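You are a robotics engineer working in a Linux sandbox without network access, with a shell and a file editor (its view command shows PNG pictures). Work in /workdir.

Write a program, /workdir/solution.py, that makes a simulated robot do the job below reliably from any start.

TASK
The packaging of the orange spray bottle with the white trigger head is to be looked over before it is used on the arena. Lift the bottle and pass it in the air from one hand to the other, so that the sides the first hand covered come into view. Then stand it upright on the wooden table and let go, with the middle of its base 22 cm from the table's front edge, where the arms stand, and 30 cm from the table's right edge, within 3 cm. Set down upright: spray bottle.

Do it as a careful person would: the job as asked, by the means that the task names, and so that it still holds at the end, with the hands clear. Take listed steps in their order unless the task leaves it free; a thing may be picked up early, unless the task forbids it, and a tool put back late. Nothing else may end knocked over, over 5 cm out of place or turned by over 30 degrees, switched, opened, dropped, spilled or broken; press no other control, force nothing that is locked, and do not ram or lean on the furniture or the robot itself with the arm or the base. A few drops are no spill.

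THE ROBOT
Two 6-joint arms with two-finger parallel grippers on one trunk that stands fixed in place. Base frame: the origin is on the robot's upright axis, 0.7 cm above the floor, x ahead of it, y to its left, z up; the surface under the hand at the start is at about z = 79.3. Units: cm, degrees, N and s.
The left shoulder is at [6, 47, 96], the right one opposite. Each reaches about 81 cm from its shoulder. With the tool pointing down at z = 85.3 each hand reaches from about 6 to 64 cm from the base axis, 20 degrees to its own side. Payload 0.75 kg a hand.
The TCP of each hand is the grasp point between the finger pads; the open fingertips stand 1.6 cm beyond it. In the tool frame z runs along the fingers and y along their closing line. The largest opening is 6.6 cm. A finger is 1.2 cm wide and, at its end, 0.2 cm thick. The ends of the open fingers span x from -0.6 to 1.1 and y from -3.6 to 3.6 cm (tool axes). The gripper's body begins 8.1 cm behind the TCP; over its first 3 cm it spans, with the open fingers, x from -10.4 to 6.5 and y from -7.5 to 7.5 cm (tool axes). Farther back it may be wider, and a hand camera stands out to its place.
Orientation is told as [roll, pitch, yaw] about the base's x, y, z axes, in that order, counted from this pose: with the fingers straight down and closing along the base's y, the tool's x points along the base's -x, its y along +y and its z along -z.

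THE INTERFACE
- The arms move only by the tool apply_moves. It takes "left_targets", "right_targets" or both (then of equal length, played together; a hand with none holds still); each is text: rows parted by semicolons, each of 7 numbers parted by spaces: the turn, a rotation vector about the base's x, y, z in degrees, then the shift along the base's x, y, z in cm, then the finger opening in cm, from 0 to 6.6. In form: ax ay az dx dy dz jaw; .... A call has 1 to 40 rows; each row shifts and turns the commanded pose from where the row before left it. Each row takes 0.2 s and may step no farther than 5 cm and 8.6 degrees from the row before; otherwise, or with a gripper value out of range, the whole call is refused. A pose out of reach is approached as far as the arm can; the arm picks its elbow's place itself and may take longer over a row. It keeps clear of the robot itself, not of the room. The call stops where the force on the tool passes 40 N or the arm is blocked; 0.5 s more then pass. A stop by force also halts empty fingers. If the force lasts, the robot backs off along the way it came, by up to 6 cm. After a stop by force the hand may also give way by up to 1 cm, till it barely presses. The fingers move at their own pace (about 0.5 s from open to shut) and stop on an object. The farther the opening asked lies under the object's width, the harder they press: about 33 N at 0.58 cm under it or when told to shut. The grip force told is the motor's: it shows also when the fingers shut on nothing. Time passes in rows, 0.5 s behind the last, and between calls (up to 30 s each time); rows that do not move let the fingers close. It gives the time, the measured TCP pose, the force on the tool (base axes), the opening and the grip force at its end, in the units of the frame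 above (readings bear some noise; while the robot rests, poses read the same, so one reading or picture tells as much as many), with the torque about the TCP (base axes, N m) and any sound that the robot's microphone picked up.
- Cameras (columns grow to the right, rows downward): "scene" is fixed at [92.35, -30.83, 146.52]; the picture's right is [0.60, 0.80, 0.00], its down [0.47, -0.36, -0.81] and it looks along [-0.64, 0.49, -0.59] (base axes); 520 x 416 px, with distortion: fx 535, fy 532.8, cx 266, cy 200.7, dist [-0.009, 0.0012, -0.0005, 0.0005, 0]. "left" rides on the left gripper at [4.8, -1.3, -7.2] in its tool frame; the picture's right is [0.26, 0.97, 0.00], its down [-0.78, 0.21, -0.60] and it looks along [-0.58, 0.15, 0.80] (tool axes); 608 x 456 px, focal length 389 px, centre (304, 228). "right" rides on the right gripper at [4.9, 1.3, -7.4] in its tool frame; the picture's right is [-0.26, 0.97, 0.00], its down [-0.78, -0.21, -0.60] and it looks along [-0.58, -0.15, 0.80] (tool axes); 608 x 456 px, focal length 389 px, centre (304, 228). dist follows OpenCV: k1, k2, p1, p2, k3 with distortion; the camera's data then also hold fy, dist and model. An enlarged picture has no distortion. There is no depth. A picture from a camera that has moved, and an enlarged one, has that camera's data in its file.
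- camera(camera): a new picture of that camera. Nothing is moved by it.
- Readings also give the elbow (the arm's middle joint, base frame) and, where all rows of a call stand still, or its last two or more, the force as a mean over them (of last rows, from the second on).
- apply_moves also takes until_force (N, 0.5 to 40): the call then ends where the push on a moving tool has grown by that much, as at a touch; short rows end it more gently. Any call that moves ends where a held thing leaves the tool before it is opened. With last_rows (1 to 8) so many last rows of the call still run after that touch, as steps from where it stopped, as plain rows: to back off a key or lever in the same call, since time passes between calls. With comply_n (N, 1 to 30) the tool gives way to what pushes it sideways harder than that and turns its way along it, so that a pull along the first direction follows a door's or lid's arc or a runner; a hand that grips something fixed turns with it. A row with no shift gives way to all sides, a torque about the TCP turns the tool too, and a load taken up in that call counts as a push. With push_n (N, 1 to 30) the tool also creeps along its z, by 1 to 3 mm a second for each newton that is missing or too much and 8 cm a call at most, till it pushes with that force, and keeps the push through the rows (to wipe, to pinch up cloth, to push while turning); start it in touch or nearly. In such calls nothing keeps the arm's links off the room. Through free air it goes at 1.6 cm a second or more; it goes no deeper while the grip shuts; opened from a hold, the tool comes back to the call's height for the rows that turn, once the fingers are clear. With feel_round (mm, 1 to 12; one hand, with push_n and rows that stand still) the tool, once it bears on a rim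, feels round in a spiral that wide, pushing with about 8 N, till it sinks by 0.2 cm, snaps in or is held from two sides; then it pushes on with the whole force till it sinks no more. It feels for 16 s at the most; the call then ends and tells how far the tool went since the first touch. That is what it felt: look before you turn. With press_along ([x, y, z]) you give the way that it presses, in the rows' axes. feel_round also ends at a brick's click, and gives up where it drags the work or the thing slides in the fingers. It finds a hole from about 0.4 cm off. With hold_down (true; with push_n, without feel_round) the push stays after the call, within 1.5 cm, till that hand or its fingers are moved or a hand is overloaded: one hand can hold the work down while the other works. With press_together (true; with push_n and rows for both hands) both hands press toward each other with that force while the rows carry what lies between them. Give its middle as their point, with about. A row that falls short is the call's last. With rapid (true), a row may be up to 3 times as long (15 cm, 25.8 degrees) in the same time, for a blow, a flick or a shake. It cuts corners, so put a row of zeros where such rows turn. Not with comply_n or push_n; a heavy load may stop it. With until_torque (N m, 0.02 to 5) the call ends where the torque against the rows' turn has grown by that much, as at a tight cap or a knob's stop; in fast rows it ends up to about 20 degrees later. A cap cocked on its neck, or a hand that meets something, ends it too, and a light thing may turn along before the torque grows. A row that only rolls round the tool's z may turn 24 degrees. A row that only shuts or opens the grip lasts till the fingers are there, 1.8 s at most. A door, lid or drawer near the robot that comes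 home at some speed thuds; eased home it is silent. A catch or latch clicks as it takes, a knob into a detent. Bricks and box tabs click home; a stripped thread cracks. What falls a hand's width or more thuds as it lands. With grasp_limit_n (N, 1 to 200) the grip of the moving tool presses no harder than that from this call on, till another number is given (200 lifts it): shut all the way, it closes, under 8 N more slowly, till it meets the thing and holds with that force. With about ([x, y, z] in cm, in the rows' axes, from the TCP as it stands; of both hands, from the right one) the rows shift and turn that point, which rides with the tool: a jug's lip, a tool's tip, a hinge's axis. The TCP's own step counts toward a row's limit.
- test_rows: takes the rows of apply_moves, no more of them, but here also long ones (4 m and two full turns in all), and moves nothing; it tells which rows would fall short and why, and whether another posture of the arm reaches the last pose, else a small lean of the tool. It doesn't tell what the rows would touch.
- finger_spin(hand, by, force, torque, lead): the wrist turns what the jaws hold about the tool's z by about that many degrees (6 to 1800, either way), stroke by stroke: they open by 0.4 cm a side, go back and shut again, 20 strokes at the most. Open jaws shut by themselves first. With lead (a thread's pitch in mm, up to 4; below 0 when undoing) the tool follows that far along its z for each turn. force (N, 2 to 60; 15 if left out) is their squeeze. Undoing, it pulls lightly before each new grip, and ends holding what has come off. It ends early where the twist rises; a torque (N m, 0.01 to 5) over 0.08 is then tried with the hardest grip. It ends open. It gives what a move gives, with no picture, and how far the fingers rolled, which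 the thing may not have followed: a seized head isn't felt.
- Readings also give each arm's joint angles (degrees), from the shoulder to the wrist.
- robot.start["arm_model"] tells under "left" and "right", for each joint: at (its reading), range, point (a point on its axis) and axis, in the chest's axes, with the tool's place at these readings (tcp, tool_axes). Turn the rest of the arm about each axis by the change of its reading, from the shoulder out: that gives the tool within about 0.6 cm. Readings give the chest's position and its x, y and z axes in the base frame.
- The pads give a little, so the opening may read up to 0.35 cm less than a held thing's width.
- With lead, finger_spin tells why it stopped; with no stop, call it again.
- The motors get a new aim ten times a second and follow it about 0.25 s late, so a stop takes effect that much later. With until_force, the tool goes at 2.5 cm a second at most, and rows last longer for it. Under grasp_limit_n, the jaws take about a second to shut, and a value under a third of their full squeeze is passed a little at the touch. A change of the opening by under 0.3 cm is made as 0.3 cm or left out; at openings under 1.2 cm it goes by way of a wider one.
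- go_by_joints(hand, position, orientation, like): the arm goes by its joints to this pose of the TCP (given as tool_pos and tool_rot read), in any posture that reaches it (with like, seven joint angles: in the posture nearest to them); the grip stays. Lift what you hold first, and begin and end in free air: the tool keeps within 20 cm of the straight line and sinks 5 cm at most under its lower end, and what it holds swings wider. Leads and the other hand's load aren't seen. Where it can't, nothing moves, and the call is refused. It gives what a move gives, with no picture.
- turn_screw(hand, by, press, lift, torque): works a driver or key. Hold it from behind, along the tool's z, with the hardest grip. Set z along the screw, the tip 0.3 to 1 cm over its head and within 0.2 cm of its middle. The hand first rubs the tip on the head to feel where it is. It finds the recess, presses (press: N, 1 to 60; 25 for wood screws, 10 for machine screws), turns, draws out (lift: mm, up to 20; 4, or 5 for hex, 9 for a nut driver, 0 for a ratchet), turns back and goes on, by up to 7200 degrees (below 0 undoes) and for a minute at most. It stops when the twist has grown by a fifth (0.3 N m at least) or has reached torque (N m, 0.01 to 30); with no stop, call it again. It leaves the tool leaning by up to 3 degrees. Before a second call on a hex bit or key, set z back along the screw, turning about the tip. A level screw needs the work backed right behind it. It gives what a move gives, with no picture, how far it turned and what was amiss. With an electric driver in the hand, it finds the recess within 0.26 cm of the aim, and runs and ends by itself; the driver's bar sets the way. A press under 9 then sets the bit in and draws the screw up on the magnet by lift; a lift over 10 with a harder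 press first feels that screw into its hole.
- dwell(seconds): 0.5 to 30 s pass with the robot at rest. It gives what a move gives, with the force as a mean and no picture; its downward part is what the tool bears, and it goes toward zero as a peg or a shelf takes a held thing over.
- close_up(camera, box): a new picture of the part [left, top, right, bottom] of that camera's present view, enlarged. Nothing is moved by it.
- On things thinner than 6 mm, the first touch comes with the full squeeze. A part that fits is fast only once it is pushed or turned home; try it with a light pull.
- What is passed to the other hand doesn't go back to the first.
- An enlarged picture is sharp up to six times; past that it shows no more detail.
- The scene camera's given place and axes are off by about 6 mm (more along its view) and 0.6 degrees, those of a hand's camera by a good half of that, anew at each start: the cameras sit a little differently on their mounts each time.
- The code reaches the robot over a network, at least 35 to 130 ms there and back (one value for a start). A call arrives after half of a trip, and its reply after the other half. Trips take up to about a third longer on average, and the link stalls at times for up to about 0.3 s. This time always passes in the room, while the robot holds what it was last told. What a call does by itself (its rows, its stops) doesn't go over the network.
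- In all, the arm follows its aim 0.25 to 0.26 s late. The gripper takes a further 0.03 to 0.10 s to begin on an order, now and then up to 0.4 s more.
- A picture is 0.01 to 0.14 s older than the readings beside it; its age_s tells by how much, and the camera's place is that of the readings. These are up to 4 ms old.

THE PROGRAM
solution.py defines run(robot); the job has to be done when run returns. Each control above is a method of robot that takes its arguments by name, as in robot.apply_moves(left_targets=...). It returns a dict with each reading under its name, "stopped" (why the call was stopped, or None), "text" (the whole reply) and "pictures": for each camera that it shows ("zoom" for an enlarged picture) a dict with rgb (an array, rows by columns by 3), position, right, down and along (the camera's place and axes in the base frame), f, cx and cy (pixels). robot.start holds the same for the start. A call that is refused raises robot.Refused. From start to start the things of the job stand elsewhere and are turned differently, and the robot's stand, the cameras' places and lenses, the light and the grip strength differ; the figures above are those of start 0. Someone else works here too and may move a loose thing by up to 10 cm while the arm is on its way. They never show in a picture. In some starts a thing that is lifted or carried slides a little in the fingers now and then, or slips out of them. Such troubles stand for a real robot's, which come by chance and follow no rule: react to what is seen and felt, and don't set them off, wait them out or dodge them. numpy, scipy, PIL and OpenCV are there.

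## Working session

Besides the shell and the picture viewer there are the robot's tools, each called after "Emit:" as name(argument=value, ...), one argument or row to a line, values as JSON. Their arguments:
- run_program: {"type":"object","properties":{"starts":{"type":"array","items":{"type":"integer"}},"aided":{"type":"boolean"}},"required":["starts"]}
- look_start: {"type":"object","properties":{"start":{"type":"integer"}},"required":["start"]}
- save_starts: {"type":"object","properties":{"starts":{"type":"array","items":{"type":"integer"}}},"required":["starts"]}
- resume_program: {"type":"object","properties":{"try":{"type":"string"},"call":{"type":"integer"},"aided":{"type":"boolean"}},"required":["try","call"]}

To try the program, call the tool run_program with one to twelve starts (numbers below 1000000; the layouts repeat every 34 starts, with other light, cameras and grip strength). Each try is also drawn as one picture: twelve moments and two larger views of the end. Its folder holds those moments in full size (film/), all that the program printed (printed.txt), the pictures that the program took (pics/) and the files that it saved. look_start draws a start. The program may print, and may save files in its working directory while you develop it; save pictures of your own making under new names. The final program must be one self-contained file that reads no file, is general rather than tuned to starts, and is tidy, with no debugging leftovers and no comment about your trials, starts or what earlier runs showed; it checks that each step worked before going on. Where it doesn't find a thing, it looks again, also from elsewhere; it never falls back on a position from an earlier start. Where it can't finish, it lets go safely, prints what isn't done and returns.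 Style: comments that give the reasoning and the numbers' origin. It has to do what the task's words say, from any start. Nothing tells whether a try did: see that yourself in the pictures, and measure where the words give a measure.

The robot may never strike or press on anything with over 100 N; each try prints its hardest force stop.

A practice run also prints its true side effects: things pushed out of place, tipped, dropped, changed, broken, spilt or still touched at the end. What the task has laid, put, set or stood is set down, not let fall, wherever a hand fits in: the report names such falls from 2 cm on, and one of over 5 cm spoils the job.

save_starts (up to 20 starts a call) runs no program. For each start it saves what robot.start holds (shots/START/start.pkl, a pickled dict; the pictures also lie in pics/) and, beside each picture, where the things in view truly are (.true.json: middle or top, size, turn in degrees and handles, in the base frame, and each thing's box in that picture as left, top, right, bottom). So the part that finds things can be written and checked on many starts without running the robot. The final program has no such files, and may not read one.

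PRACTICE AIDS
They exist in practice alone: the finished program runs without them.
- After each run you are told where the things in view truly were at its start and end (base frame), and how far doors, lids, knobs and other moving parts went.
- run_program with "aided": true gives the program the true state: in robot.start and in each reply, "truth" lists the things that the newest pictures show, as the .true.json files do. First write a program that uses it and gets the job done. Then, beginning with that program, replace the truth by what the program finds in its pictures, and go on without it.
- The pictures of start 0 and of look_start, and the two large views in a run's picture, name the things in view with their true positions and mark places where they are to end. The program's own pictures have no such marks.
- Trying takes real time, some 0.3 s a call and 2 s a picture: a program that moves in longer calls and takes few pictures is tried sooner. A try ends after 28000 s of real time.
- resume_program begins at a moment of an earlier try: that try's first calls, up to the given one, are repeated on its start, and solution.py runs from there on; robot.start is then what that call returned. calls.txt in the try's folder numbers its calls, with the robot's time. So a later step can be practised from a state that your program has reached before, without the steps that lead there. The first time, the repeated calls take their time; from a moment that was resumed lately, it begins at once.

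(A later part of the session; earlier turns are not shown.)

View /workdir/runs/038_start122/film.png

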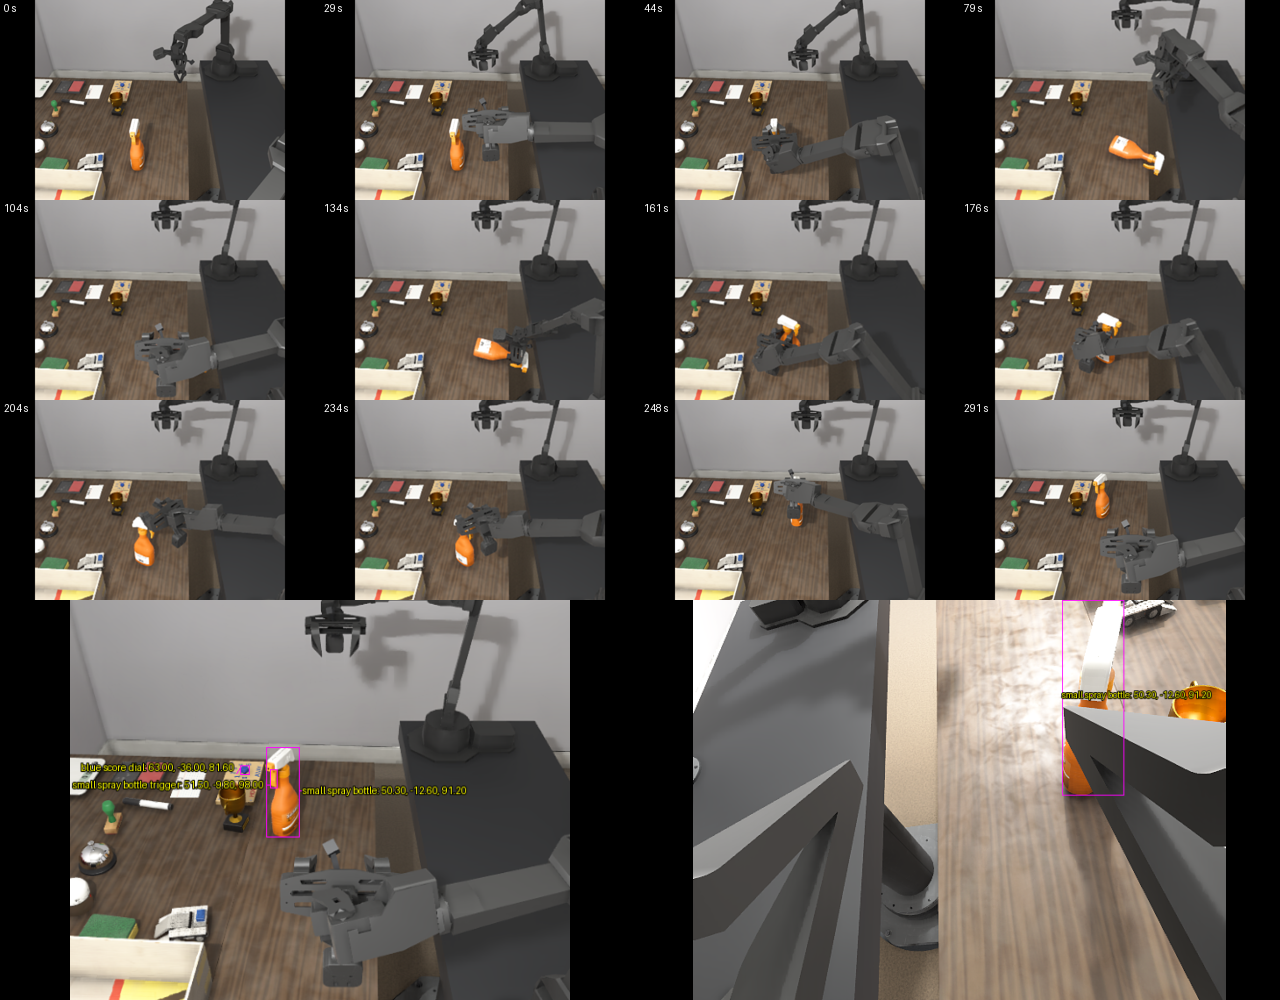

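```bash
cd /workdir/runs/038_start122 && cut -c1-170 calls.txt | tail -n 220; ls pics | grep png | tail -n 40
```

```text
1 1.8 s apply_moves
2 6.2 s apply_moves
3 6.2 s camera
4 6.3 s camera
5 8.1 s apply_moves
6 8.2 s camera
7 8.2 s camera
8 10.0 s apply_moves
9 10.1 s camera
10 10.2 s camera
11 12.0 s apply_moves
12 12.0 s camera
13 12.1 s camera
14 13.9 s apply_moves
15 14.0 s camera
16 14.0 s camera
17 15.6 s apply_moves
18 15.7 s camera
19 15.8 s camera
20 17.8 s apply_moves
21 17.8 s camera
22 19.4 s apply_moves
23 19.5 s camera
24 29.3 s camera
25 36.8 s apply_moves
26 37.8 s apply_moves
27 37.8 s camera
28 39.6 s apply_moves
29 39.7 s camera
30 41.6 s apply_moves
31 41.6 s camera
32 42.7 s apply_moves
33 44.2 s apply_moves
34 44.3 s camera
35 44.4 s camera
36 44.5 s camera
37 47.4 s apply_moves
38 49.3 s apply_moves
39 51.1 s apply_moves
40 52.8 s apply_moves
41 54.5 s apply_moves
42 56.0 s apply_moves
43 58.0 s apply_moves
44 59.2 s apply_moves
45 61.0 s apply_moves
46 61.0 s camera
47 64.5 s camera
48 78.6 s apply_moves
49 80.6 s apply_moves
50 80.6 s camera
51 83.1 s apply_moves
52 84.0 s apply_moves
53 84.1 s camera
54 85.5 s apply_moves
55 86.5 s apply_moves
56 86.6 s camera
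57 88.0 s apply_moves
58 88.1 s camera
59 88.4 s camera
60 88.7 s camera
61 90.9 s apply_moves
62 93.2 s apply_moves
63 94.2 s apply_moves
64 95.6 s apply_moves
65 97.6 s apply_moves
66 98.8 s apply_moves
67 104.0 s apply_moves
68 104.0 s camera
69 107.5 s camera
70 119.6 s apply_moves
71 121.6 s apply_moves
72 121.6 s camera
73 123.1 s apply_moves
74 123.1 s camera
75 125.6 s apply_moves
76 126.5 s apply_moves
77 126.6 s camera
78 128.0 s apply_moves
79 129.1 s apply_moves
80 130.1 s apply_moves
81 131.0 s apply_moves
82 132.0 s apply_moves
83 132.9 s apply_moves
84 133.0 s camera
85 134.0 s apply_moves
86 134.9 s apply_moves
87 135.9 s apply_moves
88 136.8 s apply_moves
89 137.9 s apply_moves
90 138.8 s apply_moves
91 140.2 s apply_moves
92 140.3 s camera
93 140.5 s camera
94 143.4 s apply_moves
95 145.0 s apply_moves
96 147.3 s apply_moves
97 149.7 s apply_moves
98 152.1 s apply_moves
99 154.1 s apply_moves
100 155.8 s apply_moves
101 157.6 s apply_moves
102 159.4 s apply_moves
103 161.2 s apply_moves
104 161.2 s camera
105 161.3 s camera
106 161.6 s camera
107 163.2 s apply_moves
108 164.4 s apply_moves
109 164.5 s camera
110 164.5 s camera
111 164.8 s camera
112 166.6 s apply_moves
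113 166.7 s camera
114 166.8 s camera
115 167.0 s camera
116 168.8 s apply_moves
117 170.0 s apply_moves
118 171.2 s apply_moves
119 172.3 s apply_moves
120 173.5 s apply_moves
121 174.7 s apply_moves
122 175.9 s apply_moves
123 177.0 s apply_moves
124 178.2 s apply_moves
125 179.4 s apply_moves
126 180.5 s apply_moves
127 181.7 s apply_moves
128 182.9 s apply_moves
129 182.9 s camera
130 183.0 s camera
131 183.1 s camera
132 184.7 s apply_moves
133 186.1 s apply_moves
134 188.1 s apply_moves
135 190.0 s apply_moves
136 191.0 s apply_moves
137 193.0 s apply_moves
138 193.1 s camera
139 197.7 s camera
140 200.9 s go_by_joints
141 201.9 s apply_moves
142 202.0 s camera
143 203.8 s apply_moves
144 204.8 s apply_moves
145 204.8 s camera
146 206.7 s apply_moves
147 206.8 s camera
148 207.8 s apply_moves
149 209.8 s apply_moves
150 209.8 s camera
151 210.1 s camera
152 210.3 s camera
153 213.4 s apply_moves
154 214.3 s apply_moves
155 215.8 s apply_moves
156 217.8 s apply_moves
157 219.2 s apply_moves
158 221.8 s apply_moves
159 221.9 s camera
160 228.5 s camera
161 231.3 s apply_moves
162 231.4 s camera
163 233.2 s apply_moves
164 234.2 s apply_moves
165 234.3 s camera
166 236.1 s apply_moves
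167 236.2 s camera
168 237.6 s apply_moves
169 237.7 s camera
170 237.9 s camera
171 238.0 s camera
172 240.9 s apply_moves
173 242.4 s apply_moves
174 242.7 s camera
175 242.8 s camera
176 243.0 s camera
177 246.5 s apply_moves
178 247.7 s apply_moves
179 247.8 s camera
180 247.8 s camera
181 247.9 s camera
182 251.1 s apply_moves
183 251.1 s camera
184 252.7 s apply_moves
185 252.9 s camera
186 254.8 s apply_moves
187 254.8 s camera
188 256.5 s apply_moves
189 256.5 s camera
190 256.6 s camera
191 256.7 s camera
192 258.7 s apply_moves
193 260.7 s apply_moves
194 261.9 s apply_moves
195 263.7 s apply_moves
196 266.4 s apply_moves
197 267.6 s apply_moves
198 267.7 s camera
199 268.0 s camera
200 269.2 s apply_moves
201 270.4 s apply_moves
202 271.4 s apply_moves
203 271.6 s camera
204 271.9 s camera
205 273.1 s apply_moves
206 274.3 s apply_moves
207 275.5 s apply_moves
208 276.6 s apply_moves
209 277.8 s apply_moves
210 279.0 s apply_moves
211 280.1 s apply_moves
212 280.2 s camera
213 280.5 s camera
214 281.5 s apply_moves
215 282.9 s apply_moves
216 284.7 s apply_moves
217 286.9 s apply_moves
218 286.9 s camera
219 289.2 s apply_moves
220 291.2 s apply_moves
131_scene.png
132_left.png
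147_right.png
148_scene.png
149_left.png
157_scene.png
158_left.png
161_left.png
165_left.png
167_left.png
170_right.png
171_scene.png
172_left.png
180_scene.png
181_left.png
183_left.png
187_left.png
189_left.png
191_right.png
192_scene.png
193_left.png
196_right.png
197_scene.png
198_left.png
201_right.png
202_scene.png
203_left.png
205_right.png
207_right.png
209_right.png
211_left.png
212_scene.png
213_right.png
220_left.png
221_right.png
226_left.png
227_right.png
235_left.png
236_right.png
242_right.png
```

```bash
cd /workdir/runs/038_start122 && python3 - <<'EOF'
from PIL import Image, ImageDraw
names=['202_scene','212_scene','213_right','220_left','226_left','227_right','235_left','242_right']
W,H=400,310
im=Image.new('RGB',(W*4,H*2))
for i,n in enumerate(names):
    p=Image.open(f'pics/{n}.png').convert('RGB').resize((W,H))
    ImageDraw.Draw(p).text((4,4),n,fill=(255,255,0))
    im.paste(p,((i%4)*W,(i//4)*H))
im.save('/tmp/h122.png')
EOF
cd /workdir; cmp solution.py runs/038_start122/solution.py && echo identical; for d in runs/038_*; do echo $d; cat $d/printed.txt; done
```

```text
identical
runs/038_start102
The bottle stands 21.7 cm from the front edge and 29.8 cm from the right edge.
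Done: the bottle was passed from hand to hand and stands at its place.
runs/038_start103
The bottle stands 21.9 cm from the front edge and 29.9 cm from the right edge.
Done: the bottle was passed from hand to hand and stands at its place.
runs/038_start104
The bottle stands 22.1 cm from the front edge and 29.7 cm from the right edge.
Done: the bottle was passed from hand to hand and stands at its place.
runs/038_start106
The bottle stands 21.8 cm from the front edge and 29.6 cm from the right edge.
Done: the bottle was passed from hand to hand and stands at its place.
runs/038_start108
The bottle stands 22.1 cm from the front edge and 29.6 cm from the right edge.
Done: the bottle was passed from hand to hand and stands at its place.
runs/038_start109
The bottle stands 21.8 cm from the front edge and 29.8 cm from the right edge.
Done: the bottle was passed from hand to hand and stands at its place.
runs/038_start122
Trouble: the left hand has lost the bottle
Trouble: the left hand has lost the bottle
Trouble: the left hand has lost the bottle
The bottle stands 21.8 cm from the front edge and 29.7 cm from the right edge.
Done: the bottle was passed from hand to hand and stands at its place.
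runs/038_start123
The bottle stands 21.9 cm from the front edge and 29.8 cm from the right edge.
Done: the bottle was passed from hand to hand and stands at its place.
runs/038_start124
The bottle stands 21.9 cm from the front edge and 29.9 cm from the right edge.
Done: the bottle was passed from hand to hand and stands at its place.
runs/038_start128
The bottle stands 21.4 cm from the front edge and 29.9 cm from the right edge.
Done: the bottle was passed from hand to hand and stands at its place.
```

View /tmp/h122.png

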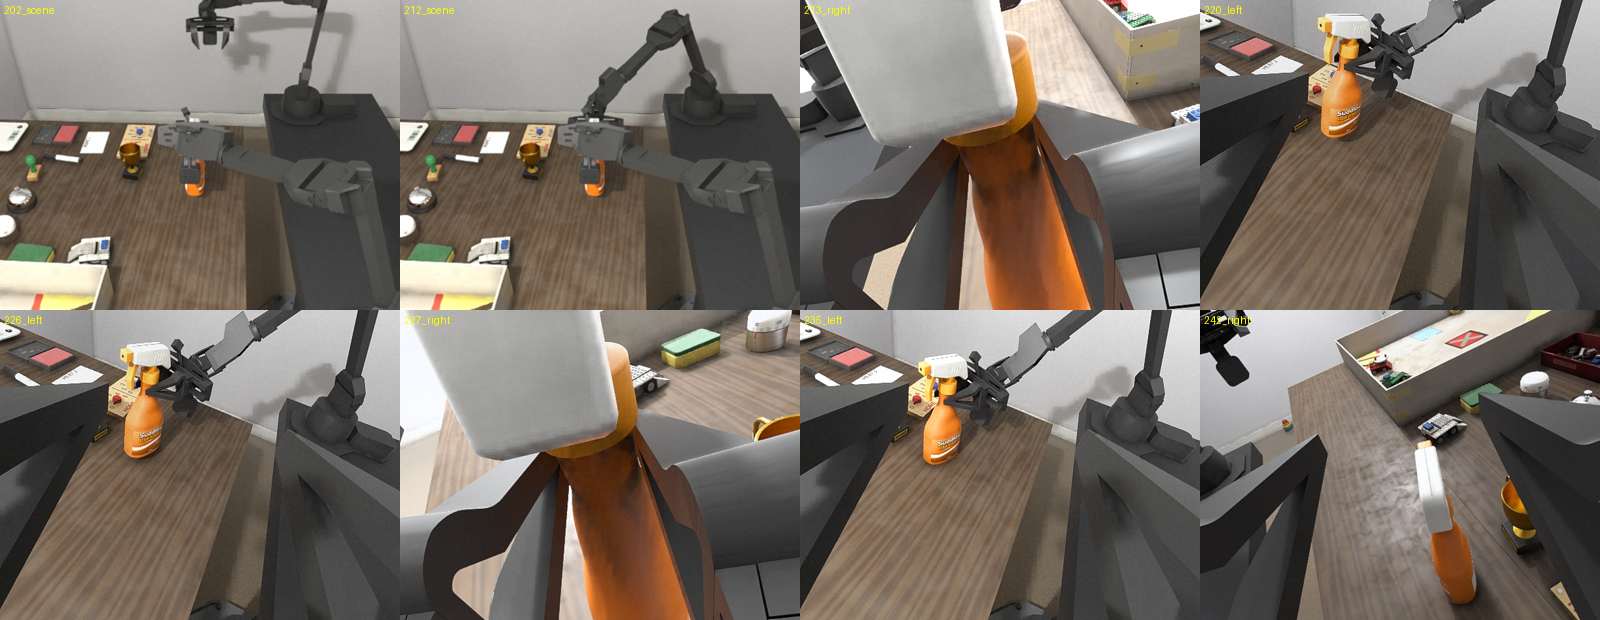

